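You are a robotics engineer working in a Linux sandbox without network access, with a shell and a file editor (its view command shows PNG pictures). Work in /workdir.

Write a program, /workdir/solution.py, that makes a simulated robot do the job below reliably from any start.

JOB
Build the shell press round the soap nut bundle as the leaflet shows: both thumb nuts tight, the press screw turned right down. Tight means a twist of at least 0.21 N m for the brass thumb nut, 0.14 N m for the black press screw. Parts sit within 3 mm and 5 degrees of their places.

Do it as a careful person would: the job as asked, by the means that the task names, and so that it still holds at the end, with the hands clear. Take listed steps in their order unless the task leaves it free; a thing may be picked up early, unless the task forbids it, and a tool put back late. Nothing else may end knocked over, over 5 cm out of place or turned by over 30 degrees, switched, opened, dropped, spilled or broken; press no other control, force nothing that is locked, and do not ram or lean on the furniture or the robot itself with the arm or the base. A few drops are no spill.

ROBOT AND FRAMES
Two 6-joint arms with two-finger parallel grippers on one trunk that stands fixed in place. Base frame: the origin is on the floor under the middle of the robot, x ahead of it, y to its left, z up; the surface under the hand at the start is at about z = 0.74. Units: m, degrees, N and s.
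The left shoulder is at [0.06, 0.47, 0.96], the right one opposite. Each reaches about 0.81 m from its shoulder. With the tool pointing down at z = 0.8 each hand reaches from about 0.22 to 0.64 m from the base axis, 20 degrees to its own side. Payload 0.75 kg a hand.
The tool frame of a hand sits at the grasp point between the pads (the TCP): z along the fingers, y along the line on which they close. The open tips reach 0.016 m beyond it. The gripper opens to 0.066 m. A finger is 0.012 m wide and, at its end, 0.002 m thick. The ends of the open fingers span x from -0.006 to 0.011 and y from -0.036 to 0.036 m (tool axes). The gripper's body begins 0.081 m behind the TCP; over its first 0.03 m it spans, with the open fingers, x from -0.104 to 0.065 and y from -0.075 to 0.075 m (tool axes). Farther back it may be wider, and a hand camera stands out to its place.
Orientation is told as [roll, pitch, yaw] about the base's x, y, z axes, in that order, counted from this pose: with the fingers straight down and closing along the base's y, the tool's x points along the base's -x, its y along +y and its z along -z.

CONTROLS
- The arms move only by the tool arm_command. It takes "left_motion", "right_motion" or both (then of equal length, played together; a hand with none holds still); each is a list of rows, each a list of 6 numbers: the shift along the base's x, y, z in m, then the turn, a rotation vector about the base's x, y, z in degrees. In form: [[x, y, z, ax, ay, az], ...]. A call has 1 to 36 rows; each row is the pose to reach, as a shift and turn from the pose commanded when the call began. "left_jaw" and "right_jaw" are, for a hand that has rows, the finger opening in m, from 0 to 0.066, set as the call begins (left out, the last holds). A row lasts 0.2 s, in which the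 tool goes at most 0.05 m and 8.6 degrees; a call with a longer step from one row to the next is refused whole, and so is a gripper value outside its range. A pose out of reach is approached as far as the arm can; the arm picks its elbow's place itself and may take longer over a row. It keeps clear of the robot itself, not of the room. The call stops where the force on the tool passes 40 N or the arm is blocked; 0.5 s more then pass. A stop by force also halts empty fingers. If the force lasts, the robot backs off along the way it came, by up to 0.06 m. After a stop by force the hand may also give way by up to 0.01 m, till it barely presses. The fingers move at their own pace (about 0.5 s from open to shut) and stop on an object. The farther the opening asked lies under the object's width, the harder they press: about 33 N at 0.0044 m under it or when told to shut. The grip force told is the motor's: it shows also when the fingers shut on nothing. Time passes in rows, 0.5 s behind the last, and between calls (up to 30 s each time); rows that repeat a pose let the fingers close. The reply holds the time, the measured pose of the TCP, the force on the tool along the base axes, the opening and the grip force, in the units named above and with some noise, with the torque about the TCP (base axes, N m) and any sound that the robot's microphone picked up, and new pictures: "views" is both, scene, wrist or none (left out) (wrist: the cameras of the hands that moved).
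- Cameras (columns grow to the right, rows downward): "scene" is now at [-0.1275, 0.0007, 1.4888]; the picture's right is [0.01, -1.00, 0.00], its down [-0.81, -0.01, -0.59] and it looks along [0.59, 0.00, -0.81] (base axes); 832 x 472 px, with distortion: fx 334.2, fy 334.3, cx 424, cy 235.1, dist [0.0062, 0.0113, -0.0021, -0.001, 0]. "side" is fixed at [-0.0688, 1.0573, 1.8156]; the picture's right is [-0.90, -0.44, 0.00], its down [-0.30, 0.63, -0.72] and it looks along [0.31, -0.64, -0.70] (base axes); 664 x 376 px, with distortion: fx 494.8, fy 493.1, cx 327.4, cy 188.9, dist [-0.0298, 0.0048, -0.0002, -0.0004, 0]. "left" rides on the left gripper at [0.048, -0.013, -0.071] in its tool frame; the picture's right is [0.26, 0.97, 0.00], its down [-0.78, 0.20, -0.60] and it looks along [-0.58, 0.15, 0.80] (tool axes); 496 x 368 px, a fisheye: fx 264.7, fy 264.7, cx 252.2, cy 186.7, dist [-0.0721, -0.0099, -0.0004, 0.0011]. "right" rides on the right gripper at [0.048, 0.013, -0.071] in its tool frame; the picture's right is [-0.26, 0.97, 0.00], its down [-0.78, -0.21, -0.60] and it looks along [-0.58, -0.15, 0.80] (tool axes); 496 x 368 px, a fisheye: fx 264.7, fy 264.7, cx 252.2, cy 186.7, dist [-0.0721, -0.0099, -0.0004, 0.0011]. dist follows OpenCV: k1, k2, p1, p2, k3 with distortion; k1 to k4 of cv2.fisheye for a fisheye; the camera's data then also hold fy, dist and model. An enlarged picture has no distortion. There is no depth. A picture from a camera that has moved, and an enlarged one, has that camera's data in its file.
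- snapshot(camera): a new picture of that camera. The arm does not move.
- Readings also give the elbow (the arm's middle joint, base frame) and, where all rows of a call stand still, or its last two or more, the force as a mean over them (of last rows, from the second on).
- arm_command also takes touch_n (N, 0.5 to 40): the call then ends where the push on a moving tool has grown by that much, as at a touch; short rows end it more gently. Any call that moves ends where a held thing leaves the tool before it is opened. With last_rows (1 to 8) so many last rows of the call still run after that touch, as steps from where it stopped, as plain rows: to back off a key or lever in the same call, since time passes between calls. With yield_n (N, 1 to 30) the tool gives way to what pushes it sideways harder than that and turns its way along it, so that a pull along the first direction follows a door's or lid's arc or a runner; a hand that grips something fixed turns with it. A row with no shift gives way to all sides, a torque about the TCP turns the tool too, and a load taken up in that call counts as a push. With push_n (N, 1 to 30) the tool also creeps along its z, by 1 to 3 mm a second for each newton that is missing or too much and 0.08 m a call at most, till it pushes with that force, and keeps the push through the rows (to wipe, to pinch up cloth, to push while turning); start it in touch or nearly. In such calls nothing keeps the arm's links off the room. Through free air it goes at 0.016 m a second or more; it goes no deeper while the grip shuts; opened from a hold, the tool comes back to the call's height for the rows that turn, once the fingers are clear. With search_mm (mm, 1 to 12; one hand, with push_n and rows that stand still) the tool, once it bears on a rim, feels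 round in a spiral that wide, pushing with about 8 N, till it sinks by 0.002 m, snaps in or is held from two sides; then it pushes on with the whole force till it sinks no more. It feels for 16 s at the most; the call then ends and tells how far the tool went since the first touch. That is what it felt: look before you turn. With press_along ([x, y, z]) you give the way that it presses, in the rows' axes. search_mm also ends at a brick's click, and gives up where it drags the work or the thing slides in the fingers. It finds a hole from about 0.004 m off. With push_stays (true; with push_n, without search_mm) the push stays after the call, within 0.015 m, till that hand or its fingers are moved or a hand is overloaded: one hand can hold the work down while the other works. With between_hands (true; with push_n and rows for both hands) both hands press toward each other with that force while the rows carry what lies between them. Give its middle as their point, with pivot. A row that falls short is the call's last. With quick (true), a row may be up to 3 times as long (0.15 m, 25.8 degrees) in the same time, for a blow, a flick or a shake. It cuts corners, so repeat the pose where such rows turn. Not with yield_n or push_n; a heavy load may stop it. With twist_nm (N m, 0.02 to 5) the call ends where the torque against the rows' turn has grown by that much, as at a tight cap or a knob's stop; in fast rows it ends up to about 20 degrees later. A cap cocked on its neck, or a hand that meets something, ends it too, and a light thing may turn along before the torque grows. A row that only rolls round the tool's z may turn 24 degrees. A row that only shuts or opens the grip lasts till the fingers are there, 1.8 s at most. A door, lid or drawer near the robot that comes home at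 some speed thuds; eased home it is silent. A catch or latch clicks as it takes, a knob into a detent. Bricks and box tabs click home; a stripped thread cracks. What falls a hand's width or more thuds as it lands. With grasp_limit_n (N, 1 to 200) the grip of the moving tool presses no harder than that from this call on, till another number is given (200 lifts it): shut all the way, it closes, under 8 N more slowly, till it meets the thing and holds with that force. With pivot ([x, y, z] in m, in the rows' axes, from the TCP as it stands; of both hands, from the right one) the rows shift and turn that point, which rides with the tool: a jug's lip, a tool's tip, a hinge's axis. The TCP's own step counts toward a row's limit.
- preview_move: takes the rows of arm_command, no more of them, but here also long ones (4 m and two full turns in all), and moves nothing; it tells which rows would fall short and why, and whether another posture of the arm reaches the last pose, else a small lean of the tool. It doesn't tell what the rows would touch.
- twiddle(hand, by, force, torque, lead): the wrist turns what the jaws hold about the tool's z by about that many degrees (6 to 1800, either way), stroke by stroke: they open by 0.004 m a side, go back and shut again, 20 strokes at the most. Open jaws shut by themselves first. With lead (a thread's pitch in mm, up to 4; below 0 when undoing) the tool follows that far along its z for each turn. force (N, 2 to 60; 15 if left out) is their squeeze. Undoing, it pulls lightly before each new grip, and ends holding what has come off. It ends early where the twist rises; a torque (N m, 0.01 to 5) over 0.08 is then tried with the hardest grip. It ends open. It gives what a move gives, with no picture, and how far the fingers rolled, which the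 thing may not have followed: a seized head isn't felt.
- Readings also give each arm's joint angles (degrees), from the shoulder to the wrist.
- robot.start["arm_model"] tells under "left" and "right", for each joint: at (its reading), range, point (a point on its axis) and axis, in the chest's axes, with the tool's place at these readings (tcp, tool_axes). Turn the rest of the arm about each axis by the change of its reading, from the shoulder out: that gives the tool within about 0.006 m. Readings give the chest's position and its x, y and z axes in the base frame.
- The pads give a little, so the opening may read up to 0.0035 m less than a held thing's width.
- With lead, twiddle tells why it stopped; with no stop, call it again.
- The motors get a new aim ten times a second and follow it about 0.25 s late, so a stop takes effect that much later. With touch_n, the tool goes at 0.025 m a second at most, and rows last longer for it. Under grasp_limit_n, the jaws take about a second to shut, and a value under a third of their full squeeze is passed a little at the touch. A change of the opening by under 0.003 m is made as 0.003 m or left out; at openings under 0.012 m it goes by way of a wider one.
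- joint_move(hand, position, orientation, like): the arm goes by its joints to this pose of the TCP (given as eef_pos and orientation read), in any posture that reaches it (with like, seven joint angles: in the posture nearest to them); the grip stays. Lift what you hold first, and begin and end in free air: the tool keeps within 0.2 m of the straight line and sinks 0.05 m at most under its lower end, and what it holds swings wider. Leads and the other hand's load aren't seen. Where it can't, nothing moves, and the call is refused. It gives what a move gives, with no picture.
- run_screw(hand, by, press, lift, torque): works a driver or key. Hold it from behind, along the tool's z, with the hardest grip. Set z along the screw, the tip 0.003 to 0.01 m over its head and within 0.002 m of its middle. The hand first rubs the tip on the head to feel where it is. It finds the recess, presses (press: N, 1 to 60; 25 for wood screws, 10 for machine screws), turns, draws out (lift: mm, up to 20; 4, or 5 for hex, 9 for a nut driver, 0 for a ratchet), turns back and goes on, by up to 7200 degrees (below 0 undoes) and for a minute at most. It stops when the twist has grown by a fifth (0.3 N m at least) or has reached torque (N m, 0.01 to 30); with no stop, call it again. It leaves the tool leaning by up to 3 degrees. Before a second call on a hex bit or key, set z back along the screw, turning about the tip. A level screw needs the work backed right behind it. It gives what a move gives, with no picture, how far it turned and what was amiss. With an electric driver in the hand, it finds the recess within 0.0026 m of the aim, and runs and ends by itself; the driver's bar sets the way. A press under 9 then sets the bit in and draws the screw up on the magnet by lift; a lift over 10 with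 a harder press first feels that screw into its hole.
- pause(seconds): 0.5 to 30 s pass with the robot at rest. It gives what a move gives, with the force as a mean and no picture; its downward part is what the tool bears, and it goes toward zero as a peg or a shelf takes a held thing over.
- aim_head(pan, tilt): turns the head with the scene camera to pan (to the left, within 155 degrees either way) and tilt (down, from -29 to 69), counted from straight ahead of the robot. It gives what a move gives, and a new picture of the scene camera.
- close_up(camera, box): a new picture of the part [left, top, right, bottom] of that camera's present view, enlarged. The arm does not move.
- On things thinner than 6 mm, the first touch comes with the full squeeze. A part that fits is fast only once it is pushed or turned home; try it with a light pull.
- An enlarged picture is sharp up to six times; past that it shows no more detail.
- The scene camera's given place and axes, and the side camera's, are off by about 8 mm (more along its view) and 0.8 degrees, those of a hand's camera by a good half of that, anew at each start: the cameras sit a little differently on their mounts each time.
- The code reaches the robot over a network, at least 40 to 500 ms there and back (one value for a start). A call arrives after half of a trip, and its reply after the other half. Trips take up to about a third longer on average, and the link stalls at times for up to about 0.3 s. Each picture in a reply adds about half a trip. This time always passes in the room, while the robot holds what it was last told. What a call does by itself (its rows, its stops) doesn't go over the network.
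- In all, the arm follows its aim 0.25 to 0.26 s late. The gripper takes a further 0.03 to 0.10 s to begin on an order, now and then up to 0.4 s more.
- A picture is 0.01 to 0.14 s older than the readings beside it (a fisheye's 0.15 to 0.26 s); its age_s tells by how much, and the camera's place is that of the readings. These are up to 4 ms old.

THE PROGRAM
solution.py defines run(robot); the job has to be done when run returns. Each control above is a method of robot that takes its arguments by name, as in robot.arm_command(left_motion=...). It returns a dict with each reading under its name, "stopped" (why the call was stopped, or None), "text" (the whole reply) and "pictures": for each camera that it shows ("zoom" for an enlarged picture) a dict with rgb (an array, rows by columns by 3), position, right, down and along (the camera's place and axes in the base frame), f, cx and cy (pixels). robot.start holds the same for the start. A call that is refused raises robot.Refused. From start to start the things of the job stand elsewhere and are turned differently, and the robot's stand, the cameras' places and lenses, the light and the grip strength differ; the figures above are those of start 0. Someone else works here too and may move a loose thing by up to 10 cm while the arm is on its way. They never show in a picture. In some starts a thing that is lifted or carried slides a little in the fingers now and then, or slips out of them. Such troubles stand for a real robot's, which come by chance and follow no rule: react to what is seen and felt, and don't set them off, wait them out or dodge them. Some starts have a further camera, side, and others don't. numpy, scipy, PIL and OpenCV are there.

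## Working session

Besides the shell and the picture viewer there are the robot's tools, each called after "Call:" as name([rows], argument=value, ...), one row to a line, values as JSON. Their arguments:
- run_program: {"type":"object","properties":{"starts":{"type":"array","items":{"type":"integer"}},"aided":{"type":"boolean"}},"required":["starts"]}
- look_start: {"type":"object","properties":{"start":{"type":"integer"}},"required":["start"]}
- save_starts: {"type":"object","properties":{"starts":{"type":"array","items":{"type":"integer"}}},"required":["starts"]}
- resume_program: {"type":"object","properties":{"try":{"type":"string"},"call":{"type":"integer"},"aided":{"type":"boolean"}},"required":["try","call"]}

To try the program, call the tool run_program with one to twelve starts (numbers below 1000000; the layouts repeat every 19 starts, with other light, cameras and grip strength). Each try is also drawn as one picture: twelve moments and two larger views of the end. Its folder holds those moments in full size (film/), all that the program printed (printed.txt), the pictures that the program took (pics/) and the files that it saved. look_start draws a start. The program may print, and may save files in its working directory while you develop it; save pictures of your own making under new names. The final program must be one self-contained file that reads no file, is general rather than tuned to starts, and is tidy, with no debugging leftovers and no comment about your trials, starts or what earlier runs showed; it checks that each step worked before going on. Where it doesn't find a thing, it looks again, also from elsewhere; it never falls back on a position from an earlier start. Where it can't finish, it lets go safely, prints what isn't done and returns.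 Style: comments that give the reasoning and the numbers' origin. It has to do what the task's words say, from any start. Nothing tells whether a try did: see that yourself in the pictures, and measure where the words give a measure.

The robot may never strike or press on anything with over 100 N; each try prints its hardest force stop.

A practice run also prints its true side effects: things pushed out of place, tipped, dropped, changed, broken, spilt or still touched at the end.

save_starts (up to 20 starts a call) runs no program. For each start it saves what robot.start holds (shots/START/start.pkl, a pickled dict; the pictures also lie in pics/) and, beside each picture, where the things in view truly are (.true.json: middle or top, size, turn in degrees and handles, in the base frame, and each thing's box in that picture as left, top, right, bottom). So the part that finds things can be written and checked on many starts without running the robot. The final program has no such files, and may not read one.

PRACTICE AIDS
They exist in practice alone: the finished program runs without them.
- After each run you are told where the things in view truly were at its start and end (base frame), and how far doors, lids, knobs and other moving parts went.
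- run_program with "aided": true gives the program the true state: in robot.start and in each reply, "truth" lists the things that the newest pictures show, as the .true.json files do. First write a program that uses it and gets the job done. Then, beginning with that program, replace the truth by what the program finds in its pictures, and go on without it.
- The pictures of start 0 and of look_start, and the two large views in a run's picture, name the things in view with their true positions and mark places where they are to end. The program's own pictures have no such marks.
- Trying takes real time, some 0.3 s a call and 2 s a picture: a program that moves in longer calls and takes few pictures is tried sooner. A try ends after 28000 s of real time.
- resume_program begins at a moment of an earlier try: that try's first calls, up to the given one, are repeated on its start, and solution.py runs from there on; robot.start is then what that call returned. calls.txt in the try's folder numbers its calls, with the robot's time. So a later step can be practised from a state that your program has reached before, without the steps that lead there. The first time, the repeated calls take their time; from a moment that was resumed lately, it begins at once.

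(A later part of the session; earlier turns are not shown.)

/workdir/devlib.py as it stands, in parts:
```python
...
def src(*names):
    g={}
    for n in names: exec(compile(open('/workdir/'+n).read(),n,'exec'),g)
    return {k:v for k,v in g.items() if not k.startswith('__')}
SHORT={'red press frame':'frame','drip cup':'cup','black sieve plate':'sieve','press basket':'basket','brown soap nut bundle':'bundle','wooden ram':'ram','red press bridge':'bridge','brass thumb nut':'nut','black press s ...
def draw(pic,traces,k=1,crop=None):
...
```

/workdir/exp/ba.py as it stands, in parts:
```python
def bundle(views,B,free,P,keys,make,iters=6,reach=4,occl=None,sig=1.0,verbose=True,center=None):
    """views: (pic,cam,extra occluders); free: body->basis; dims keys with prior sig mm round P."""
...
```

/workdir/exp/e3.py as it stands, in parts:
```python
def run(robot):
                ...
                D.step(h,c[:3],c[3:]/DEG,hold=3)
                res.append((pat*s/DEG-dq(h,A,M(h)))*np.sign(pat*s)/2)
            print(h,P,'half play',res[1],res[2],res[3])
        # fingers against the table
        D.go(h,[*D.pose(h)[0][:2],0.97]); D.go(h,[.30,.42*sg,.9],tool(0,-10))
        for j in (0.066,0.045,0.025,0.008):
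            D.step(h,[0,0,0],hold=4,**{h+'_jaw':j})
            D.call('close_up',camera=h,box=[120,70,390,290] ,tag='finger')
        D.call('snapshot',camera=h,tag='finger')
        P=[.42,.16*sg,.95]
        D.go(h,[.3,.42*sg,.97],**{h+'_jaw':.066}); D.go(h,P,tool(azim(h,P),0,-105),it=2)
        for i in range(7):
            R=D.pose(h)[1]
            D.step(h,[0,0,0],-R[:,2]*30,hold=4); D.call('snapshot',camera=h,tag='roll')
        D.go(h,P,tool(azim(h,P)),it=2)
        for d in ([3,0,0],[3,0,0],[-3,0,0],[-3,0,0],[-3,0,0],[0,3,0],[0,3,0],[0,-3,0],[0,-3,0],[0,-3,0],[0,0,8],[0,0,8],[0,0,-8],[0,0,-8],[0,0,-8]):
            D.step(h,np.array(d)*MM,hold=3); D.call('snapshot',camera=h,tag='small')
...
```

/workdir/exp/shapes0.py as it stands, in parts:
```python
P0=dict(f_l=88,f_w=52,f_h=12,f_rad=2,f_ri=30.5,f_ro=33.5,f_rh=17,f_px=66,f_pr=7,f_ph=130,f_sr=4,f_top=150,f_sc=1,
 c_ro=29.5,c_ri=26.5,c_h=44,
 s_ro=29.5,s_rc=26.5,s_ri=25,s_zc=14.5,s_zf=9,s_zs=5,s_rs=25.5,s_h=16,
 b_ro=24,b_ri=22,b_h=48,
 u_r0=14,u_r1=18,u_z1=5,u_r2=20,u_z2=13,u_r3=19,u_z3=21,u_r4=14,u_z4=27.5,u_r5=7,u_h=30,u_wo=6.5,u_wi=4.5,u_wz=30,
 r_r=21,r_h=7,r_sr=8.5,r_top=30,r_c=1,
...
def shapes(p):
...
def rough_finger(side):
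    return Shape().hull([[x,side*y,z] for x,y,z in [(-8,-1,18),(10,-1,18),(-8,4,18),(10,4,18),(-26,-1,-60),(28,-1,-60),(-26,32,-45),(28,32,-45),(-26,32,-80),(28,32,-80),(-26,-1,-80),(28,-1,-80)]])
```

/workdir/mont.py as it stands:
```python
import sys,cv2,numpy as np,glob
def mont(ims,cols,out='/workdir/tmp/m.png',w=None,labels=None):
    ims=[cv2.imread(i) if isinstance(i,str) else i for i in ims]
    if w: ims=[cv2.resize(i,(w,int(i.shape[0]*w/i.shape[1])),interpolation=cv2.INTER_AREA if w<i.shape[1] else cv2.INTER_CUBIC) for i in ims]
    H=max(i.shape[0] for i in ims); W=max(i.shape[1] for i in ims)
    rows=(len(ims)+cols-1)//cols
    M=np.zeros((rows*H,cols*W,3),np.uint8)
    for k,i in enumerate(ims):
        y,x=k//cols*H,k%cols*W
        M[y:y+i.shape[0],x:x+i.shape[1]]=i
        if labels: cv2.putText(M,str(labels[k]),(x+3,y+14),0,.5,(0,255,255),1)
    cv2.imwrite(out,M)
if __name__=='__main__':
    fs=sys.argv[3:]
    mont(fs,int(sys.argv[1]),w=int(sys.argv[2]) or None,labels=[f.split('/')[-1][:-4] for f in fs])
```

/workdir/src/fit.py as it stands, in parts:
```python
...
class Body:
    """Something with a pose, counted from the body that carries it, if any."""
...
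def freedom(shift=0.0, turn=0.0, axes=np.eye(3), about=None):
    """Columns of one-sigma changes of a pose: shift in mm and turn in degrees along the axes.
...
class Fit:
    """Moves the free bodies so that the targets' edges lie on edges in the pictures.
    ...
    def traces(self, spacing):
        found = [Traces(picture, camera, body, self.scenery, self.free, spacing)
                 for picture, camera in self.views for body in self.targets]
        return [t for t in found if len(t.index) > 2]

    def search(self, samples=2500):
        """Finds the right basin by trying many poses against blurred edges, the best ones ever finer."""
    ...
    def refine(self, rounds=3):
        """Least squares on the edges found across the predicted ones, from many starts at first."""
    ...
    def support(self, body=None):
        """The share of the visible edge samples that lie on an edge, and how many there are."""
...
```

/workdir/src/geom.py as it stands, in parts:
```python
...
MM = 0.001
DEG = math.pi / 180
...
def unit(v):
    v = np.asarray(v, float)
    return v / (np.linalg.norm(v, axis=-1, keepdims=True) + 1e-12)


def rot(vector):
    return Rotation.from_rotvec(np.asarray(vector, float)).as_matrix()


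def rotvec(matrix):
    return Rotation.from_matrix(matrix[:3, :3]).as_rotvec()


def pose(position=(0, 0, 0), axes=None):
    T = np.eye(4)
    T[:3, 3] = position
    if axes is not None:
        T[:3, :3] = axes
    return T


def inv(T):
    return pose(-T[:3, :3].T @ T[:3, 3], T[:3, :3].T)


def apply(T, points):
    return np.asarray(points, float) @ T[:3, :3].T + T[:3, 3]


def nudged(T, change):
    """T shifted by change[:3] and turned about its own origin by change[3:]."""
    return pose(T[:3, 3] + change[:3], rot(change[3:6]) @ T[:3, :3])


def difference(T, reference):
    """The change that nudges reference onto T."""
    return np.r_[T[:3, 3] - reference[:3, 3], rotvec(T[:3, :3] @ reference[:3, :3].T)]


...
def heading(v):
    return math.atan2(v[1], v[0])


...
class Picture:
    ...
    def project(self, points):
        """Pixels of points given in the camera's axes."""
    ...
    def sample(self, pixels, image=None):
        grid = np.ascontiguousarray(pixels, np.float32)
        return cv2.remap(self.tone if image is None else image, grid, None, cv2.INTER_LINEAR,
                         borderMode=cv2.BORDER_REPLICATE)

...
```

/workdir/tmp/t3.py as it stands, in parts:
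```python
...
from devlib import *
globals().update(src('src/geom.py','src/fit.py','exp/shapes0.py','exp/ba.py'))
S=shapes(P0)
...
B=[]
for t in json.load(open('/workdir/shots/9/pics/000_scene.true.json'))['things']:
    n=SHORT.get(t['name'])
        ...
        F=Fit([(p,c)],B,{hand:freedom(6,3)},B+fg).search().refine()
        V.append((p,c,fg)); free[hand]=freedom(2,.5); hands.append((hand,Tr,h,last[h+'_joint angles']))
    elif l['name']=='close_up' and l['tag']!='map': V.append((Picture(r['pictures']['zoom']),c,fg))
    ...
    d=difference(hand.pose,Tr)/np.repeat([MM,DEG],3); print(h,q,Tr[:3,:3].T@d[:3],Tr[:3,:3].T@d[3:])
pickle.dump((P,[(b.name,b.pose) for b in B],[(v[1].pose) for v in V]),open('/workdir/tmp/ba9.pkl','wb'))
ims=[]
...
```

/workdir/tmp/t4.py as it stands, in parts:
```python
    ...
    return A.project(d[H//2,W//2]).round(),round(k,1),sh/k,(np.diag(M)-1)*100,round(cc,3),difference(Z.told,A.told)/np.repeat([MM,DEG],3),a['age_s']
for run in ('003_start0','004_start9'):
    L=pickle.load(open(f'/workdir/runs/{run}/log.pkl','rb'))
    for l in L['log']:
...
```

View /workdir/tmp/m.png

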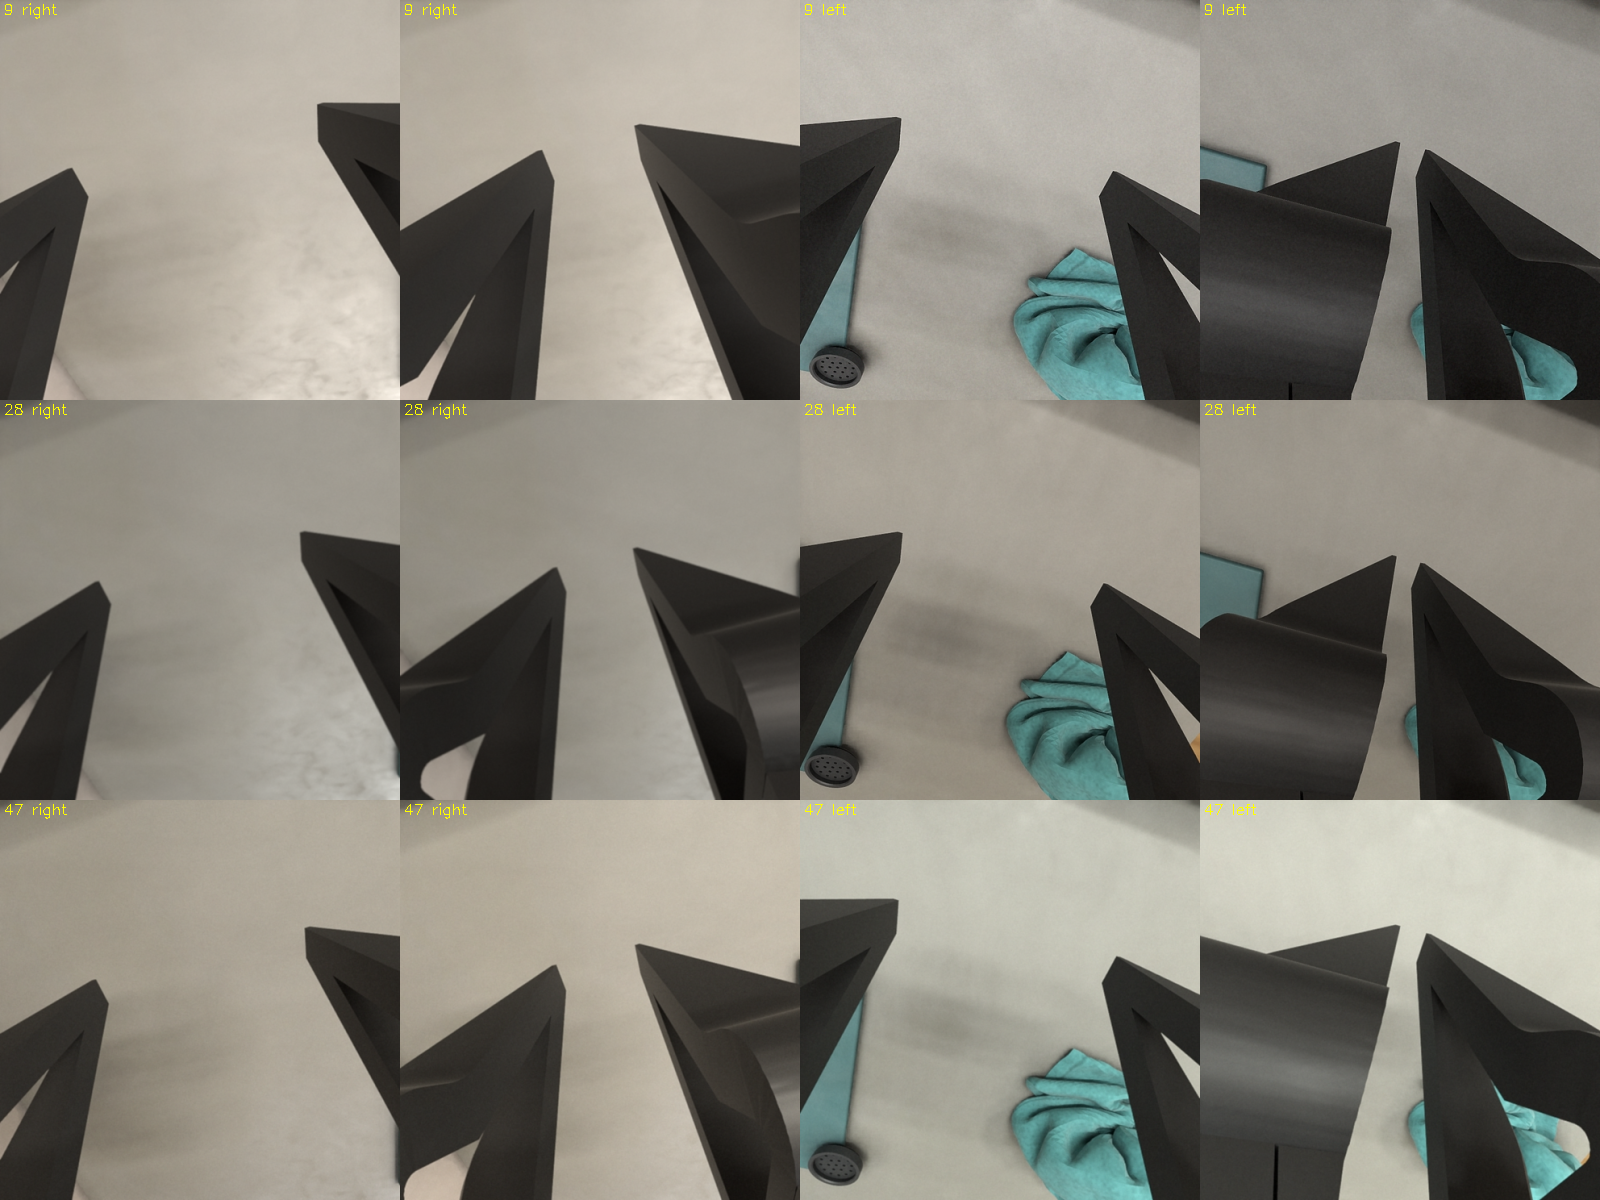

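```bash
cd /workdir && cat > tmp/t5.py <<'E'
import sys; sys.path.insert(0,'/workdir')
from devlib import *
ims=[];lab=[]
L=pickle.load(open(f'/workdir/runs/005_start47/log.pkl','rb'))
f=[l for l in L['log'] if l['tag']=='finger']
r=[l for l in L['log'] if l['tag']=='roll']
for l in (f[4],r[3],r[10],f[0],f[1],f[6]):
    p=list(l['reply']['pictures'].values())[0]
    im=(255*(p['rgb'][...,::-1]/255.)**.55).astype(np.uint8)
    ims.append(im); lab.append(f"{l['args']['camera']}")
mont(ims,3,w=496,labels=lab)
E
python3 tmp/t5.py
```

```text
(no output)
```

View /workdir/tmp/m.png

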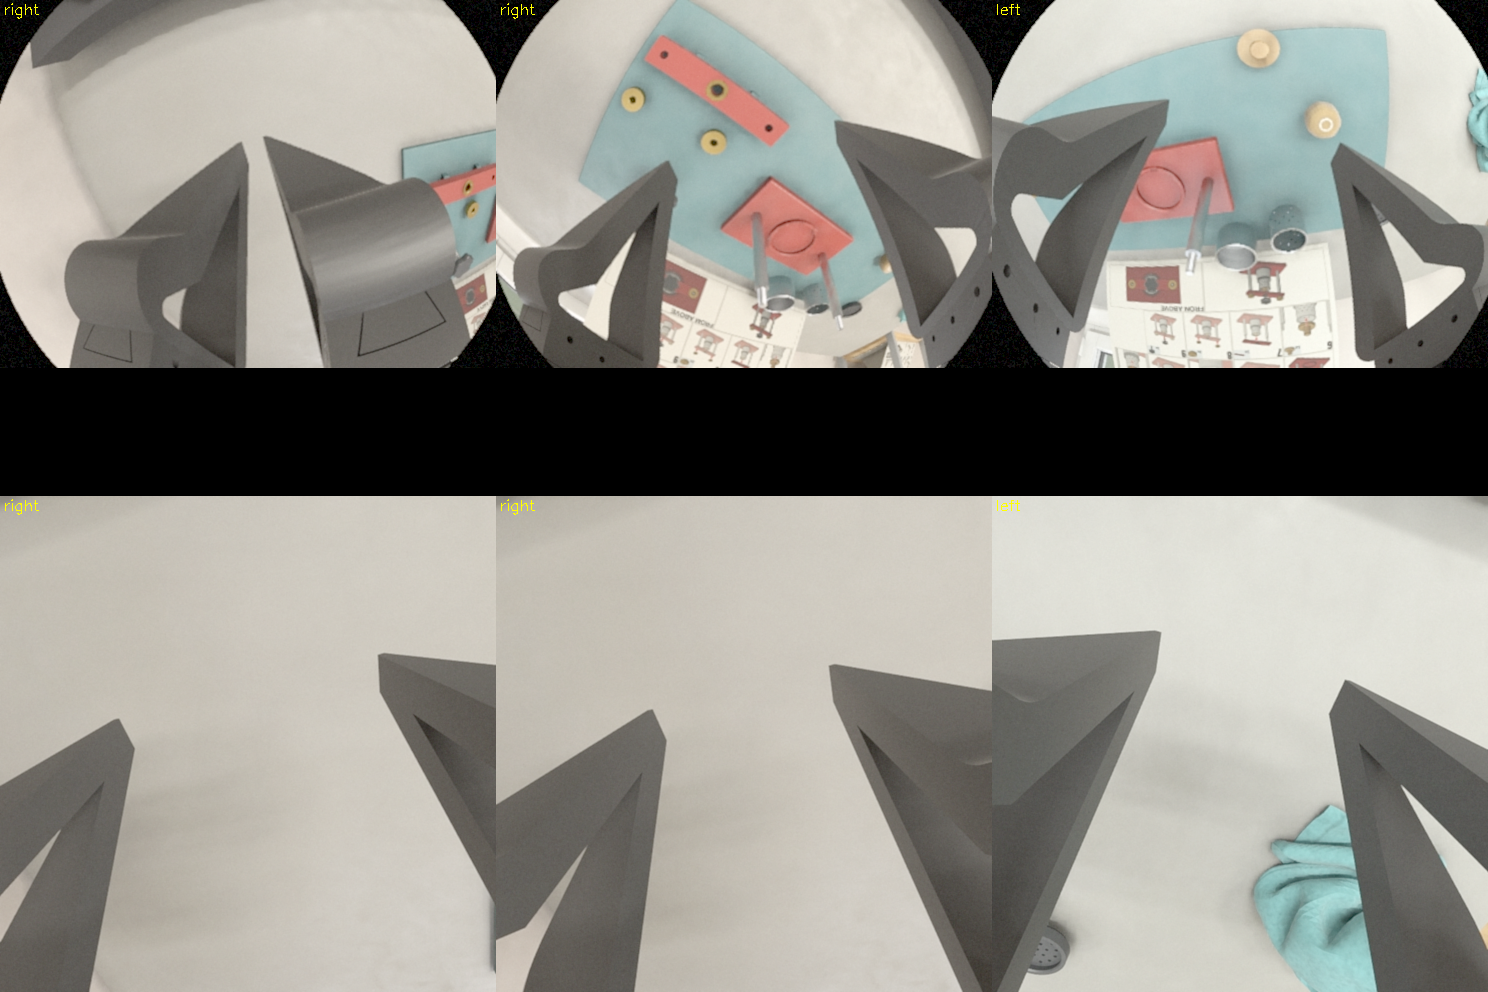

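```bash
cd /workdir && cat > tmp/t6.py <<'E'
import sys; sys.path.insert(0,'/workdir')
from devlib import *
globals().update(src('src/geom.py','src/fit.py'))
from scipy.optimize import least_squares
R0=np.diag([-1.,1,-1])
data=[]
for s in (9,28,47):
    L=pickle.load(open(f'/workdir/runs/005_start{s}/log.pkl','rb'))
    for l in L['log']:
        r=l['reply']
        if l['tag']=='finger' and l['name']=='close_up':
            h=l['args']['camera']; p=Picture(r['pictures']['zoom'])
            Tr=pose(last[h+'_eef_pos'],Rotation.from_euler('xyz',last[h+'_orientation'],degrees=True).as_matrix()@R0)
            data.append((s,h,last[h+'_opening'],p,inv(Tr)@p.told))
        elif 'left_eef_pos' in r and l['name']!='close_up': last=r
pickle.dump([(s,h,o,dict(rgb=p.rgb,right=p.told[:3,0],down=p.told[:3,1],along=p.told[:3,2],position=p.told[:3,3],f=p.focal[0],cx=p.centre[0]+.5,cy=p.centre[1]+.5),C) for s,h,o,p,C in data],open('tmp/fing.pkl','wb'))
for s,h,o,p,C in data:
    g=cv2.cvtColor(p.rgb,cv2.COLOR_RGB2GRAY)
    m=(g<110).astype(np.uint8)
    cs,_=cv2.findContours(m,cv2.RETR_EXTERNAL,cv2.CHAIN_APPROX_NONE)
    out=[]
    for c in cs:
        if len(c)<300: continue
        a=cv2.approxPolyDP(c,1.5,True)[:,0]
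        out.append([tuple(map(int,x)) for x in a if 3<x[0]<492 and 100<x[1]<280])
    print(s,h,o,C[:3,3]/MM,rotvec(C)/DEG,out)
E
python3 tmp/t6.py
```

```text
9 right 0.0661 [ 48.59  12.89 -70.43] [-25.62 -33.38 100.73] [[(88, 208), (109, 244)], [(394, 129), (395, 176), (402, 127)]]
9 right 0.0448 [ 48.58  12.88 -70.95] [-25.66 -33.29 100.74] [[(132, 197), (126, 198), (150, 233)], [(340, 143), (345, 189), (349, 141)]]
9 right 0.0251 [ 48.54  12.94 -70.86] [-25.61 -33.37 100.8 ] [[(175, 186), (168, 188), (190, 236), (190, 222)], [(291, 156), (299, 199), (300, 154)]]
9 right 0.008 [ 48.64  13.02 -70.87] [-25.64 -33.35 100.79] [[(213, 176), (201, 181), (226, 213)], [(251, 166), (264, 219), (257, 164)]]
9 left 0.0661 [ 48.02 -12.72 -71.22] [-31.09 -23.99  72.42] [[(388, 212), (371, 242), (405, 219)], [(120, 145), (80, 276), (78, 272), (122, 185), (125, 147)]]
9 left 0.0448 [ 48.31 -12.95 -71.18] [-31.07 -23.91  72.48] [[(349, 203), (334, 234), (358, 205)], [(169, 157), (164, 156), (165, 196), (170, 164)]]
9 left 0.0251 [ 48.31 -12.84 -71.36] [-31.06 -23.94  72.44] [[(312, 193), (299, 225), (319, 195)], [(212, 168), (204, 167), (72, 199), (68, 197), (64, 199), (64, 196), (59, 201), (202, 214)]]
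9 left 0.008 [ 48.4  -12.92 -71.27] [-31.07 -23.95  72.46] [[(279, 185), (267, 219), (299, 195)], [(247, 177), (241, 175), (88, 230), (84, 229), (87, 210), (81, 200), (34, 185), (79, 208), (77, 210), (74, 235), (68, 238), (11, 222)]]
28 right 0.0659 [ 48.4   12.06 -71.22] [-25.65 -33.36 100.8 ] [[(121, 224), (137, 257), (137, 252)], [(374, 163), (372, 164), (374, 200)]]
28 right 0.045 [ 48.55  12.24 -70.65] [-25.65 -33.4  100.84] [[(158, 216), (151, 218), (171, 254), (171, 243)], [(330, 174), (329, 180), (333, 209), (335, 173)]]
28 right 0.025 [ 48.52  12.12 -70.71] [-25.64 -33.4  100.89] [[(193, 207), (184, 211), (206, 240)], [(289, 184), (295, 217), (491, 202), (491, 240), (487, 242), (300, 184)]]
28 right 0.008 [ 48.52  12.1  -70.73] [-25.68 -33.38 100.87] [[(225, 200), (218, 202), (235, 230)], [(256, 192), (444, 267), (265, 192)]]
28 left 0.0659 [ 47.95 -12.99 -70.87] [-31.17 -24.01  72.48] [[(376, 227), (360, 255), (383, 229)], [(121, 163), (123, 201), (126, 165)]]
28 left 0.045 [ 47.78 -13.04 -71.37] [-31.13 -23.97  72.45] [[(340, 218), (325, 248), (350, 222)], [(169, 175), (158, 175), (54, 200), (45, 197), (40, 199), (39, 195), (38, 203), (162, 217)]]
28 left 0.025 [ 47.78 -13.12 -71.4 ] [-31.12 -23.99  72.48] [[(305, 209), (291, 240)], [(202, 220), (210, 185), (204, 184), (83, 225), (82, 210), (77, 205)]]
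28 left 0.008 [ 47.87 -12.93 -71.2 ] [-31.11 -24.01  72.44] [[(273, 202), (261, 234), (279, 203)], [(243, 194), (237, 192), (80, 267), (83, 250), (83, 215), (79, 207), (64, 200), (15, 188)]]
47 right 0.0659 [ 47.72  13.28 -70.6 ] [-25.63 -33.24 100.81] [[(119, 223), (110, 225), (134, 251)], [(379, 158), (380, 197), (388, 157)]]
47 right 0.045 [ 47.64  13.28 -70.98] [-25.58 -33.28 100.76] [[(156, 213), (141, 220), (170, 247)], [(334, 169), (333, 175), (338, 208), (340, 168)]]
47 right 0.0248 [ 47.32  13.65 -70.92] [-25.57 -33.36 100.83] [[(193, 205), (188, 205), (205, 236)], [(293, 179), (292, 184), (302, 226), (490, 205), (490, 225), (488, 227), (300, 179)]]
47 right 0.0079 [ 47.32  13.63 -70.94] [-25.59 -33.33 100.85] [[(225, 196), (209, 205), (236, 228)], [(257, 188), (490, 208), (490, 252), (464, 259), (264, 187)]]
47 left 0.0659 [ 48.25 -12.37 -71.38] [-31.16 -23.87  72.48] [[], [], [(392, 194), (374, 227), (400, 196)], [(118, 123), (73, 251), (75, 251), (81, 254), (81, 236), (118, 166), (121, 125)]]
47 left 0.045 [ 48.39 -12.42 -71.24] [-31.17 -23.85  72.43] [[(353, 184), (337, 220)], [(168, 136), (152, 135), (162, 178)]]
47 left 0.0248 [ 48.16 -12.3  -71.26] [-31.12 -23.87  72.44] [[(315, 174), (301, 207)], [(211, 147), (202, 146), (203, 187)]]
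47 left 0.0079 [ 48.25 -12.45 -71.17] [-31.16 -23.87  72.49] [[(281, 166), (269, 199), (294, 171)], [(246, 156), (240, 155), (83, 191), (233, 237), (230, 229)]]
```

```bash
cd /workdir && cat > tmp/t7.py <<'E'
import sys; sys.path.insert(0,'/workdir')
from devlib import *
globals().update(src('src/geom.py','src/fit.py'))
from scipy.optimize import least_squares
D=pickle.load(open('tmp/fing.pkl','rb'))
def lines(q,side):
    xa,xb,t,xc,yc,xd,yd,zb,ya=q
    A=np.array([xa,ya,16]);B=np.array([xb,0,zb]);C=np.array([xc,yc,-30]);A2=np.array([xa,t,16]);E=np.array([xd,yd,-10])
    m=np.array([1,side,1])
    return [(A*m,B*m),(B*m,C*m),(A2*m,E*m)]
keys=sorted({(s,h) for s,h,*_ in D})
nom={k:[C for s,h,o,p,C in D if (s,h)==k][0] for k in keys}
pics=[Picture(d[3]) for d in D]
def cam(x,k): i=keys.index(k); return nudged(nom[k],x[9+6*i:15+6*i]*np.repeat([MM,DEG],3))
# corners first
obs={}
for i,(s,h,o,_,C) in enumerate(D):
    if o<.04: continue
    g=cv2.cvtColor(pics[i].rgb,cv2.COLOR_RGB2GRAY)
    m=(g<110).astype(np.uint8); m[:100]=0; m[280:]=0
    n,lab,st,_=cv2.connectedComponentsWithStats(m)
    for j in range(1,n):
        if st[j,4]<2000: continue
        ys,xs=np.nonzero(lab==j); side=-1 if xs.mean()<248 else 1
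        k=np.argmin(ys+side*xs*.9); obs[i,side]=np.array([xs[k],ys[k]])
x=np.r_[6,-6,2,-10,0,14,14,16,0,np.zeros(36)]
def prior(x): return np.r_[x[9:]/np.tile(np.repeat([4,.45],3),6),(x[0]-6)/.01,(x[7]-16)/.3,x[8]/.1,x[4]/.2]
def f0(x):
    r=[]
    for (i,side),u in obs.items():
        s,h,o,_,C=D[i]
        P=lines(x[:9],side)[0][0]*MM+[0,side*o/2,0]
        r+=list((pics[i].project(apply(inv(cam(x,(s,h))),P))-u)/2)
    return np.r_[r,prior(x),(x[:9]-x00[:9])/.1]
x00=x.copy()
x=least_squares(f0,x).x
print(x[9:].reshape(6,6))
ts=np.linspace(.08,.92,14)
def proj(x,i,side):
    s,h,o,_,C=D[i]; out=[]
    for k,(a,b) in enumerate(lines(x[:9],side)):
        P=(a+np.outer(ts,b-a))*MM+[0,side*o/2,0]
        out.append(pics[i].project(apply(inv(cam(x,(s,h))),P)))
    return np.array(out)
for it,reach in enumerate((30,20,10,5,3,3)):
    M=[]
    for i,(s,h,o,_,C) in enumerate(D):
        if o<.02: continue
        for side in (-1,1):
            u=proj(x,i,side); tg=unit(u[:,-1]-u[:,0]); n=np.repeat((tg@[[0,1],[-1,0]])[:,None],len(ts),1).reshape(-1,2); u=u.reshape(-1,2)
            st=np.arange(-reach,reach+.1,.25)
            prof=pics[i].sample(u[:,None]+st[:,None]*n[:,None],pics[i].rgb.astype(np.float32)**2.2 if 0 else pics[i].rgb.astype(np.float32)).mean(2)
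            g=np.abs(gaussian_filter1d(prof,4,axis=1,order=1))*4
            j=g.argmax(1); ok=(g.max(1)>12)&(j>0)&(j<len(st)-1)&(u>5).all(1)&(u<490).all(1)
            M.append((i,side,u+n*st[j][:,None],n,ok))
    def f(x):
        r=[((proj(x,i,side).reshape(-1,2)-u)*n).sum(1)[ok]/1.0 for i,side,u,n,ok in M]
        return np.r_[np.concatenate(r),prior(x)]
    R=least_squares(f,x,loss='soft_l1' if it<3 else 'cauchy',f_scale=2 if it<3 else 1); x=R.x
    print(x[:9],np.median(np.abs(R.fun)),len(R.fun))
print(x[9:].reshape(6,6)); print(np.sqrt(np.diag(np.linalg.inv(R.jac.T@R.jac)))[:15])
pickle.dump((x,{k:cam(x,k) for k in keys}),open('tmp/mounts.pkl','wb'))
ims=[]
for i in (0,1,2,12,13,14):
    im=np.ascontiguousarray(pics[i].rgb[...,::-1])
    for side in (-1,1):
        for p in proj(x,i,side).reshape(-1,2): cv2.circle(im,(int(p[0]*16),int(p[1]*16)),16,(0,0,255),-1,cv2.LINE_AA,4)
    ims.append(im[80:460])
mont(ims,3)
E
python3 tmp/t7.py
```

```text
[[ -4.58  -2.41   0.65   0.11  -0.08  -0.03]
 [-10.89  -2.52   9.92  -0.12  -0.11   0.24]
 [  0.96  -2.67  -1.77   0.14   0.    -0.18]
 [  1.37  -0.41  -2.03  -0.01   0.01   0.03]
 [ -9.48  -1.86   0.63   0.07  -0.18  -0.03]
 [ -0.18  -2.55  -0.2   -0.03  -0.01   0.2 ]]
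[  6.    -4.02   1.58 -18.43   3.73  10.94  13.19  15.43  -0.04] 0.1755511450068104 1530
[  6.    -3.88   1.96 -20.19   4.46  11.26  13.16  16.     0.03] 0.1679163962674169 1535
[  6.    -3.9    1.92 -20.22   4.47  11.24  13.18  15.97   0.03] 0.22776224234254916 1534
[  6.    -3.9    1.92 -20.33   4.5   11.21  13.22  15.99   0.02] 0.23445727335403993 1534
[  6.    -3.9    1.91 -20.34   4.5   11.2   13.23  15.98   0.02] 0.23963956367016684 1535
[  6.    -3.89   1.94 -20.34   4.51  11.22  13.19  15.98   0.02] 0.24264880454604112 1535
[[ -4.33  -3.    -0.05  -0.06  -0.03   0.02]
 [-11.    -2.62   9.35  -0.31   0.09   0.38]
 [  1.36  -4.06  -2.1   -0.3   -0.12  -0.68]
 [  1.92   0.55  -2.82   0.34  -0.     0.25]
 [ -9.02  -1.94   0.06   0.13  -0.37   0.05]
 [ -0.37  -1.88  -1.05   0.14   0.32   0.32]]
[0.01 0.11 0.25 0.3  0.07 0.18 0.25 0.16 0.04 0.39 0.22 0.26 0.11 0.26 0.08]
```

View /workdir/tmp/m.png

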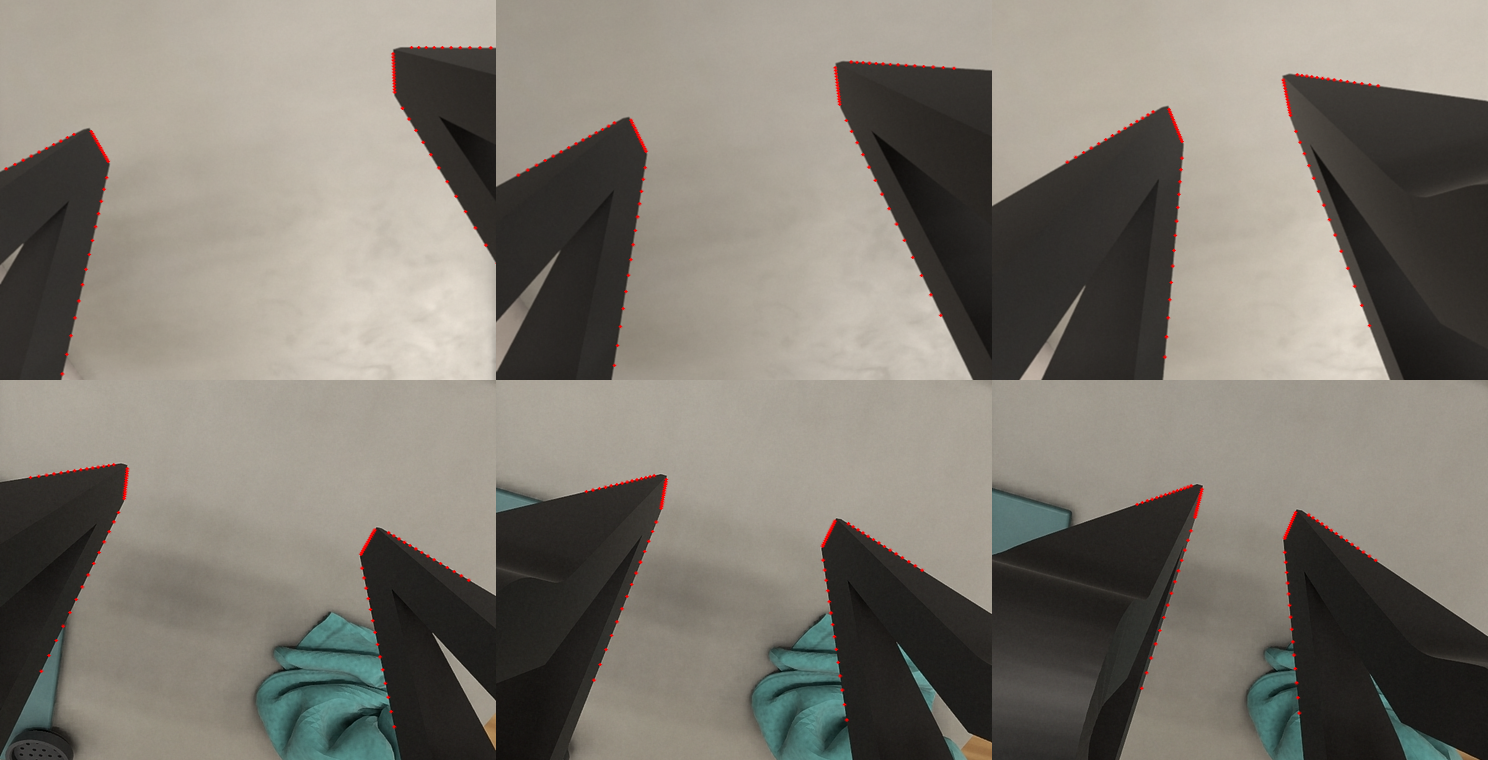

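Call:
save_starts(starts=[28,47])

```text
shots/28: start.pkl, pics/000_scene.true.json, pics/000_right.true.json, pics/000_left.true.json, pics/000_side.true.json
shots/47: start.pkl, pics/000_scene.true.json, pics/000_right.true.json, pics/000_left.true.json, pics/000_side.true.json
```

```bash
cd /workdir && python3 - <<'E'
import json
for s in (9,28,47):
    print(s)
    for t in json.load(open(f'shots/{s}/pics/000_scene.true.json'))['things']:
        print('  ',{k:v for k,v in t.items() if k not in('box',)})
E
```

```text
9
   {'name': 'red press frame', 'centre': [0.545, 0.02, 0.823], 'size': [0.176, 0.104, 0.15], 'yaw': -90.0, 'tilt': 0, 'foot_top_z': [0.748, 0.898]}
   {'name': 'drip cup', 'centre': [0.658, 0.099, 0.77], 'size': [0.059, 0.059, 0.044], 'yaw': 179.0, 'tilt': 0, 'foot_top_z': [0.748, 0.792]}
   {'name': 'black sieve plate', 'centre': [0.639, 0.318, 0.756], 'size': [0.059, 0.059, 0.016], 'yaw': 44.0, 'tilt': 0, 'foot_top_z': [0.748, 0.764]}
   {'name': 'press basket', 'centre': [0.632, 0.174, 0.772], 'size': [0.048, 0.048, 0.048], 'yaw': -79.0, 'tilt': 0, 'foot_top_z': [0.748, 0.796]}
   {'name': 'brown soap nut bundle', 'centre': [0.487, 0.226, 0.763], 'size': [0.04, 0.04, 0.03], 'yaw': -64.0, 'tilt': 0, 'foot_top_z': [0.748, 0.778]}
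   {'name': 'wooden ram', 'centre': [0.402, 0.17, 0.763], 'size': [0.042, 0.042, 0.03], 'yaw': 178.0, 'tilt': 0, 'foot_top_z': [0.748, 0.778]}
   {'name': 'red press bridge', 'centre': [0.445, -0.18, 0.765], 'size': [0.164, 0.03, 0.014], 'yaw': -90.0, 'tilt': 0, 'foot_top_z': [0.758, 0.772]}
   {'name': 'brass thumb nut', 'centre': [0.497, -0.147, 0.755], 'size': [0.028, 0.028, 0.014], 'yaw': -150.0, 'tilt': 0, 'foot_top_z': [0.748, 0.762]}
   {'name': 'brass thumb nut', 'centre': [0.508, -0.251, 0.755], 'size': [0.028, 0.028, 0.014], 'yaw': 87.0, 'tilt': 0, 'foot_top_z': [0.748, 0.762]}
   {'name': 'black press screw', 'centre': [0.578, -0.166, 0.773], 'size': [0.046, 0.046, 0.05], 'yaw': 52.0, 'tilt': 0, 'foot_top_z': [0.748, 0.798]}
   {'name': 'teal parts board', 'centre': [0.53, 0.02, 0.755], 'size': [0.6, 0.29, 0.03], 'yaw': -90.0, 'tilt': 0, 'foot_top_z': [0.74, 0.77]}
28
   {'name': 'red press frame', 'centre': [0.545, 0.02, 0.823], 'size': [0.176, 0.104, 0.15], 'yaw': -90.0, 'tilt': 0, 'foot_top_z': [0.748, 0.898]}
   {'name': 'drip cup', 'centre': [0.658, 0.099, 0.77], 'size': [0.059, 0.059, 0.044], 'yaw': 179.0, 'tilt': 0, 'foot_top_z': [0.748, 0.792]}
   {'name': 'black sieve plate', 'centre': [0.639, 0.318, 0.756], 'size': [0.059, 0.059, 0.016], 'yaw': 44.0, 'tilt': 0, 'foot_top_z': [0.748, 0.764]}
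   {'name': 'press basket', 'centre': [0.632, 0.174, 0.772], 'size': [0.048, 0.048, 0.048], 'yaw': -79.0, 'tilt': 0, 'foot_top_z': [0.748, 0.796]}
   {'name': 'brown soap nut bundle', 'centre': [0.487, 0.226, 0.763], 'size': [0.04, 0.04, 0.03], 'yaw': -64.0, 'tilt': 0, 'foot_top_z': [0.748, 0.778]}
   {'name': 'wooden ram', 'centre': [0.402, 0.17, 0.763], 'size': [0.042, 0.042, 0.03], 'yaw': 178.0, 'tilt': 0, 'foot_top_z': [0.748, 0.778]}
   {'name': 'red press bridge', 'centre': [0.445, -0.18, 0.765], 'size': [0.164, 0.03, 0.014], 'yaw': -90.0, 'tilt': 0, 'foot_top_z': [0.758, 0.772]}
   {'name': 'brass thumb nut', 'centre': [0.497, -0.147, 0.755], 'size': [0.028, 0.028, 0.014], 'yaw': -150.0, 'tilt': 0, 'foot_top_z': [0.748, 0.762]}
   {'name': 'brass thumb nut', 'centre': [0.508, -0.251, 0.755], 'size': [0.028, 0.028, 0.014], 'yaw': 87.0, 'tilt': 0, 'foot_top_z': [0.748, 0.762]}
   {'name': 'black press screw', 'centre': [0.578, -0.166, 0.773], 'size': [0.046, 0.046, 0.05], 'yaw': 52.0, 'tilt': 0, 'foot_top_z': [0.748, 0.798]}
   {'name': 'teal parts board', 'centre': [0.53, 0.02, 0.755], 'size': [0.6, 0.29, 0.03], 'yaw': -90.0, 'tilt': 0, 'foot_top_z': [0.74, 0.77]}
47
   {'name': 'red press frame', 'centre': [0.545, 0.02, 0.823], 'size': [0.176, 0.104, 0.15], 'yaw': -90.0, 'tilt': 0, 'foot_top_z': [0.748, 0.898]}
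   {'name': 'drip cup', 'centre': [0.658, 0.099, 0.77], 'size': [0.059, 0.059, 0.044], 'yaw': 179.0, 'tilt': 0, 'foot_top_z': [0.748, 0.792]}
   {'name': 'black sieve plate', 'centre': [0.639, 0.318, 0.756], 'size': [0.059, 0.059, 0.016], 'yaw': 44.0, 'tilt': 0, 'foot_top_z': [0.748, 0.764]}
   {'name': 'press basket', 'centre': [0.632, 0.174, 0.772], 'size': [0.048, 0.048, 0.048], 'yaw': -79.0, 'tilt': 0, 'foot_top_z': [0.748, 0.796]}
   {'name': 'brown soap nut bundle', 'centre': [0.487, 0.226, 0.763], 'size': [0.04, 0.04, 0.03], 'yaw': -64.0, 'tilt': 0, 'foot_top_z': [0.748, 0.778]}
   {'name': 'wooden ram', 'centre': [0.402, 0.17, 0.763], 'size': [0.042, 0.042, 0.03], 'yaw': 178.0, 'tilt': 0, 'foot_top_z': [0.748, 0.778]}
   {'name': 'red press bridge', 'centre': [0.445, -0.18, 0.765], 'size': [0.164, 0.03, 0.014], 'yaw': -90.0, 'tilt': 0, 'foot_top_z': [0.758, 0.772]}
   {'name': 'brass thumb nut', 'centre': [0.497, -0.147, 0.755], 'size': [0.028, 0.028, 0.014], 'yaw': -150.0, 'tilt': 0, 'foot_top_z': [0.748, 0.762]}
   {'name': 'brass thumb nut', 'centre': [0.508, -0.251, 0.755], 'size': [0.028, 0.028, 0.014], 'yaw': 87.0, 'tilt': 0, 'foot_top_z': [0.748, 0.762]}
   {'name': 'black press screw', 'centre': [0.578, -0.166, 0.773], 'size': [0.046, 0.046, 0.05], 'yaw': 52.0, 'tilt': 0, 'foot_top_z': [0.748, 0.798]}
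   {'name': 'teal parts board', 'centre': [0.53, 0.02, 0.755], 'size': [0.6, 0.29, 0.03], 'yaw': -90.0, 'tilt': 0, 'foot_top_z': [0.74, 0.77]}
```

```bash
cd /workdir
cat > tmp/t8.py <<'E'
import sys; sys.path.insert(0,'/workdir')
from devlib import *
globals().update(src('src/geom.py','src/fit.py','exp/shapes0.py','exp/ba.py'))
P1=dict(P0); P1.update(f_ro=34,f_ph=129.5,c_ri=26.4,s_zf=10,s_zs=6,s_rs=25,b_ri=22.3,r_h=8,r_sr=9,g_bo=10.7,g_bi=6.2,g_hr=4.4,n_r=13.8,n_ri=4,k_lobe=1.9,u_wo=7.5,u_wi=5.3)
S=shapes(P1)
B=[]
for t in json.load(open('/workdir/shots/9/pics/000_scene.true.json'))['things']:
    n=SHORT.get(t['name'])
    if not n: continue
    c=np.array(t['centre']); c[2]-=t['size'][2]/2
    B.append(Body(n,S[n],pose(c,rot([0,0,t['yaw']*DEG]))))
V=[]; free={}; R0=np.diag([-1.,1,-1]); hands=[]
xm,mounts=pickle.load(open('tmp/mounts.pkl','rb'))
for run,st in (('004_start9',9),('005_start9',9),('005_start28',28),('005_start47',47)):
    L=pickle.load(open(f'/workdir/runs/{run}/log.pkl','rb'))
    pics=[Picture(l['reply']['pictures']['zoom']) for l in L['log'] if l['tag']=='map']
    cam=Body('cam',place=pics[0].told)
    views=[(p,cam) for p in pics]
    F=Fit(views,B,{cam:freedom(8,.8)},B).search().refine()
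    scr=[b for b in B if b.name=='screw']
    if run[2]=='4': print(Fit(views,scr,{scr[0]:freedom((.5,.5,0),(0,0,20))},B).search().refine().support(),heading(scr[0].pose[:,0])/DEG)
    print(run,F.support(),difference(cam.pose,pics[0].told)/np.repeat([MM,DEG],3))
    V+=[(p,cam,[]) for p in pics]; free[cam]=freedom(3,.3)
    for l in L['log'][:133 if run[2]=='4' else None]:
        r=l['reply']
        if l['name']=='snapshot' and (run[2]=='4' or l['tag']=='roll'):
            h=l['args']['camera']
            p=Picture(r['pictures'][h])
            Tr=pose(last[h+'_eef_pos'],Rotation.from_euler('xyz',last[h+'_orientation'],degrees=True).as_matrix()@R0)
            hand=Body('hand',place=Tr); c=Body('c',place=mounts[st,h],parent=hand)
            fg=[Body('f',rough_finger(s),pose([0,s*.033,0]),hand) for s in(-1,1)]
            F=Fit([(p,c)],B,{hand:freedom(6,3)},B+fg).search().refine()
            if run[2]=='5':
                V.append((p,c,fg)); free[hand]=freedom(2,.5); hands.append((hand,Tr,h,st,last[h+'_joint angles'],F.support()))
        elif l['name']=='close_up' and l['tag'] not in('map','finger') and run[2]=='4':
            if l['args']['camera']=='scene': continue
            p=Picture(r['pictures']['zoom'])
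            if hand not in free: free[hand]=freedom(3,.5)
            V.append((p,c,fg))
        elif 'left_eef_pos' in r and l['name']!='close_up': last=r
for b in B: free[b]=freedom((.4,.4,0),(0,0,.4 if b.name in('frame','board','bridge') else 3*(b.name=='screw')))
fixed={'f_top','c_h','s_h','b_h','u_h','r_top','n_h','k_h','d_h','f_rad','d_rad'}
P=bundle(V,B,free,P1,[k for k in P0 if k not in fixed],shapes,iters=9,reach=5)
pickle.dump((P,[(b.name,b.pose) for b in B],[(v[1].pose) for v in V],[(hand.pose,Tr,h,st,q,s) for hand,Tr,h,st,q,s in hands]),open('/workdir/tmp/ba9.pkl','wb'))
for hand,Tr,h,st,q,s in hands:
    d=difference(hand.pose,Tr)/np.repeat([MM,DEG],3); print(st,h,q[-1],d[:3],d[3:],round(s[0],2))
ims=[]
Z=[v for v in V[4:] if v[0].model is None and v[2]]
for i in (2,5,8,11,12,17,19,20,21,22):
    p,c,fg=Z[i]; ims.append(draw(p,Fit([(p,c)],B,{},B+fg).traces(5))[60:436,70:426])
mont(ims,5)
E
time python3 tmp/t8.py
```

```text
(0.8782223338401608, 275) 51.57339722402643
004_start9 (0.7973848880500093, 5813) [ 11.23  -5.54 -10.22   0.37   0.44  -1.  ]
005_start9 (0.7988382328116874, 5813) [ 11.2   -5.46 -10.27   0.37   0.43  -1.  ]
005_start28 (0.7986641055111783, 5830) [-0.52 -2.36  0.87 -0.41 -0.13  0.13]
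005_start47 (0.7948327438646424, 5716) [-4.09 -3.21  3.94 -0.12 -0.49  0.48]
inl 0.794 f_l=88.03 f_w=51.14 f_h=14.76 f_ri=30.37 f_ro=34.86 f_rh=14.60 f_px=66.27 f_pr=6.98 f_ph=128.82 f_sr=2.92 f_sc=0.02 c_ro=29.48 c_ri=26.47 s_ro=29.47 s_rc=25.44 s_ri=24.64 s_zc=14.52 s_zf=9.63 s_zs=6.01 s_rs=24.48 b_ro=24.03 b_ri=22.13 u_r0=14.78? u_r1=18.63 u_z1=5.00? u_r2=19.69 u_z2=12.20? u_r3=19.11 u_z3=21.86? u_r4=16.21? u_z4=27.39? u_r5=7.00? u_wo=7.56 u_wi=5.14 u_wz=29.66? r_r=20.94 r_h=7.84 r_sr=8.75 r_c=0.73 g_l=82.23 g_w=15.19 g_h=11.87 g_px=66.21 g_hr=4.13 g_bo=10.79 g_bi=6.25 g_bh=13.18 n_r=13.65 n_z=5.00? n_rb=7.38? n_ri=4.09 k_r=22.64 k_lobe=1.91 k_z=37.95 k_sr=5.87 k_c=0.69 d_l=300.72 d_w=145.00 t_x=160.82? t_x2=240.18? t_y=-84.17? t_l=14.17? t_w=4.07? t_h=18.33? h_x=200.51? h_y=80.28? h_ro=9.40 h_ri=7.08 h_h=28.87?
9 right 75.2 [-0.29 -2.1   0.6 ] [-1.57  0.81 -1.36] 0.84
9 right 44.9 [-1.21 -2.55  0.41] [-1.54  0.69 -1.3 ] 0.82
9 right 14.4 [-0.52 -4.08  0.44] [-1.39  0.85 -1.39] 0.74
9 right -15.7 [ 0.63 -5.75  0.81] [-1.31  1.16 -1.34] 0.67
9 right -46.4 [ 1.5  -5.58  0.81] [-1.41  1.13 -1.19] 0.72
9 right -76.2 [ 2.35 -5.49  0.7 ] [-1.51  1.19 -1.19] 0.77
9 right -106.2 [ 4.78 -5.96  0.24] [-1.16  1.6  -1.3 ] 0.71
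9 left -75.3 [-1.07  4.83  0.51] [-2.7   2.93  1.39] 0.79
9 left -44.6 [-1.91  5.16  0.81] [-2.65  2.92  1.36] 0.76
9 left -14.2 [-3.39  4.5   0.59] [-2.61  2.86  1.42] 0.73
9 left 16.1 [-4.46  3.78  0.98] [-2.44  2.81  1.34] 0.77
9 left 46.6 [-5.24  2.63  1.33] [-2.42  2.77  1.38] 0.75
9 left 76.9 [-4.61  1.04  1.47] [-2.37  2.91  1.37] 0.81
9 left 107.2 [-4.23 -0.03  0.72] [-2.33  2.87  1.31] 0.8
28 right 74.9 [ 0.25 -1.89  1.22] [-1.55  0.78 -1.42] 0.75
28 right 44.4 [-1.25 -2.38  0.46] [-1.6   0.41 -1.37] 0.75
28 right 14.2 [-1.08 -4.21  0.12] [-1.36  0.49 -1.44] 0.69
28 right -16.2 [ 0.81 -5.94  1.14] [-1.1   1.14 -1.33] 0.64
28 right -46.2 [ 1.17 -5.96  0.86] [-1.16  1.09 -1.23] 0.67
28 right -76.5 [ 2.16 -6.27  0.94] [-1.21  1.16 -1.23] 0.72
28 right -106.9 [ 4.14 -6.89 -0.01] [-0.9   1.68 -1.32] 0.68
28 left -74.9 [-0.93  4.69  0.77] [-2.73  2.98  1.3 ] 0.8
28 left -44.5 [-2.23  5.    1.14] [-2.74  2.93  1.41] 0.76
28 left -13.7 [-3.31  4.54  1.22] [-2.63  2.79  1.44] 0.72
28 left 16.7 [-4.57  3.65  0.98] [-2.53  2.69  1.38] 0.76
28 left 46.8 [-4.91  2.18  1.44] [-2.34  2.66  1.34] 0.73
28 left 77.2 [-4.2   0.73  1.92] [-2.14  2.87  1.38] 0.8
28 left 107.9 [-3.31  0.05  0.96] [-2.11  2.92  1.44] 0.78
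47 right 75.1 [ 0.61 -1.86  1.19] [-1.53  1.   -1.33] 0.8
47 right 45.0 [-1.27 -2.57  0.61] [-1.47  0.59 -1.29] 0.79
47 right 14.5 [-0.88 -4.2   1.06] [-1.32  0.82 -1.46] 0.71
47 right -15.7 [ 0.47 -5.59  0.47] [-1.12  1.04 -1.32] 0.66
47 right -46.2 [ 1.2  -5.85  0.93] [-1.29  1.06 -1.26] 0.68
47 right -76.4 [ 2.39 -5.61  1.43] [-1.51  1.18 -1.15] 0.78
47 right -106.7 [ 4.11 -5.99  0.6 ] [-1.12  1.43 -1.31] 0.72
47 left -75.0 [-1.22  5.42  0.79] [-2.74  2.91  1.29] 0.78
47 left -44.8 [-1.83  5.17  1.71] [-2.65  3.03  1.32] 0.72
47 left -14.3 [-3.67  4.72  1.15] [-2.63  2.81  1.35] 0.67
47 left 15.8 [-5.01  3.33  1.14] [-2.46  2.67  1.45] 0.7
47 left 46.3 [-5.32  2.87  1.09] [-2.53  2.72  1.29] 0.74
47 left 76.4 [-4.51 -0.39 -0.99] [-1.82  2.65  1.56] 0.8
47 left 106.9 [-3.32  0.04  1.81] [-2.24  2.98  1.3 ] 0.77
real	2m5.203s
user	3m41.039s
sys	0m2.342s
```

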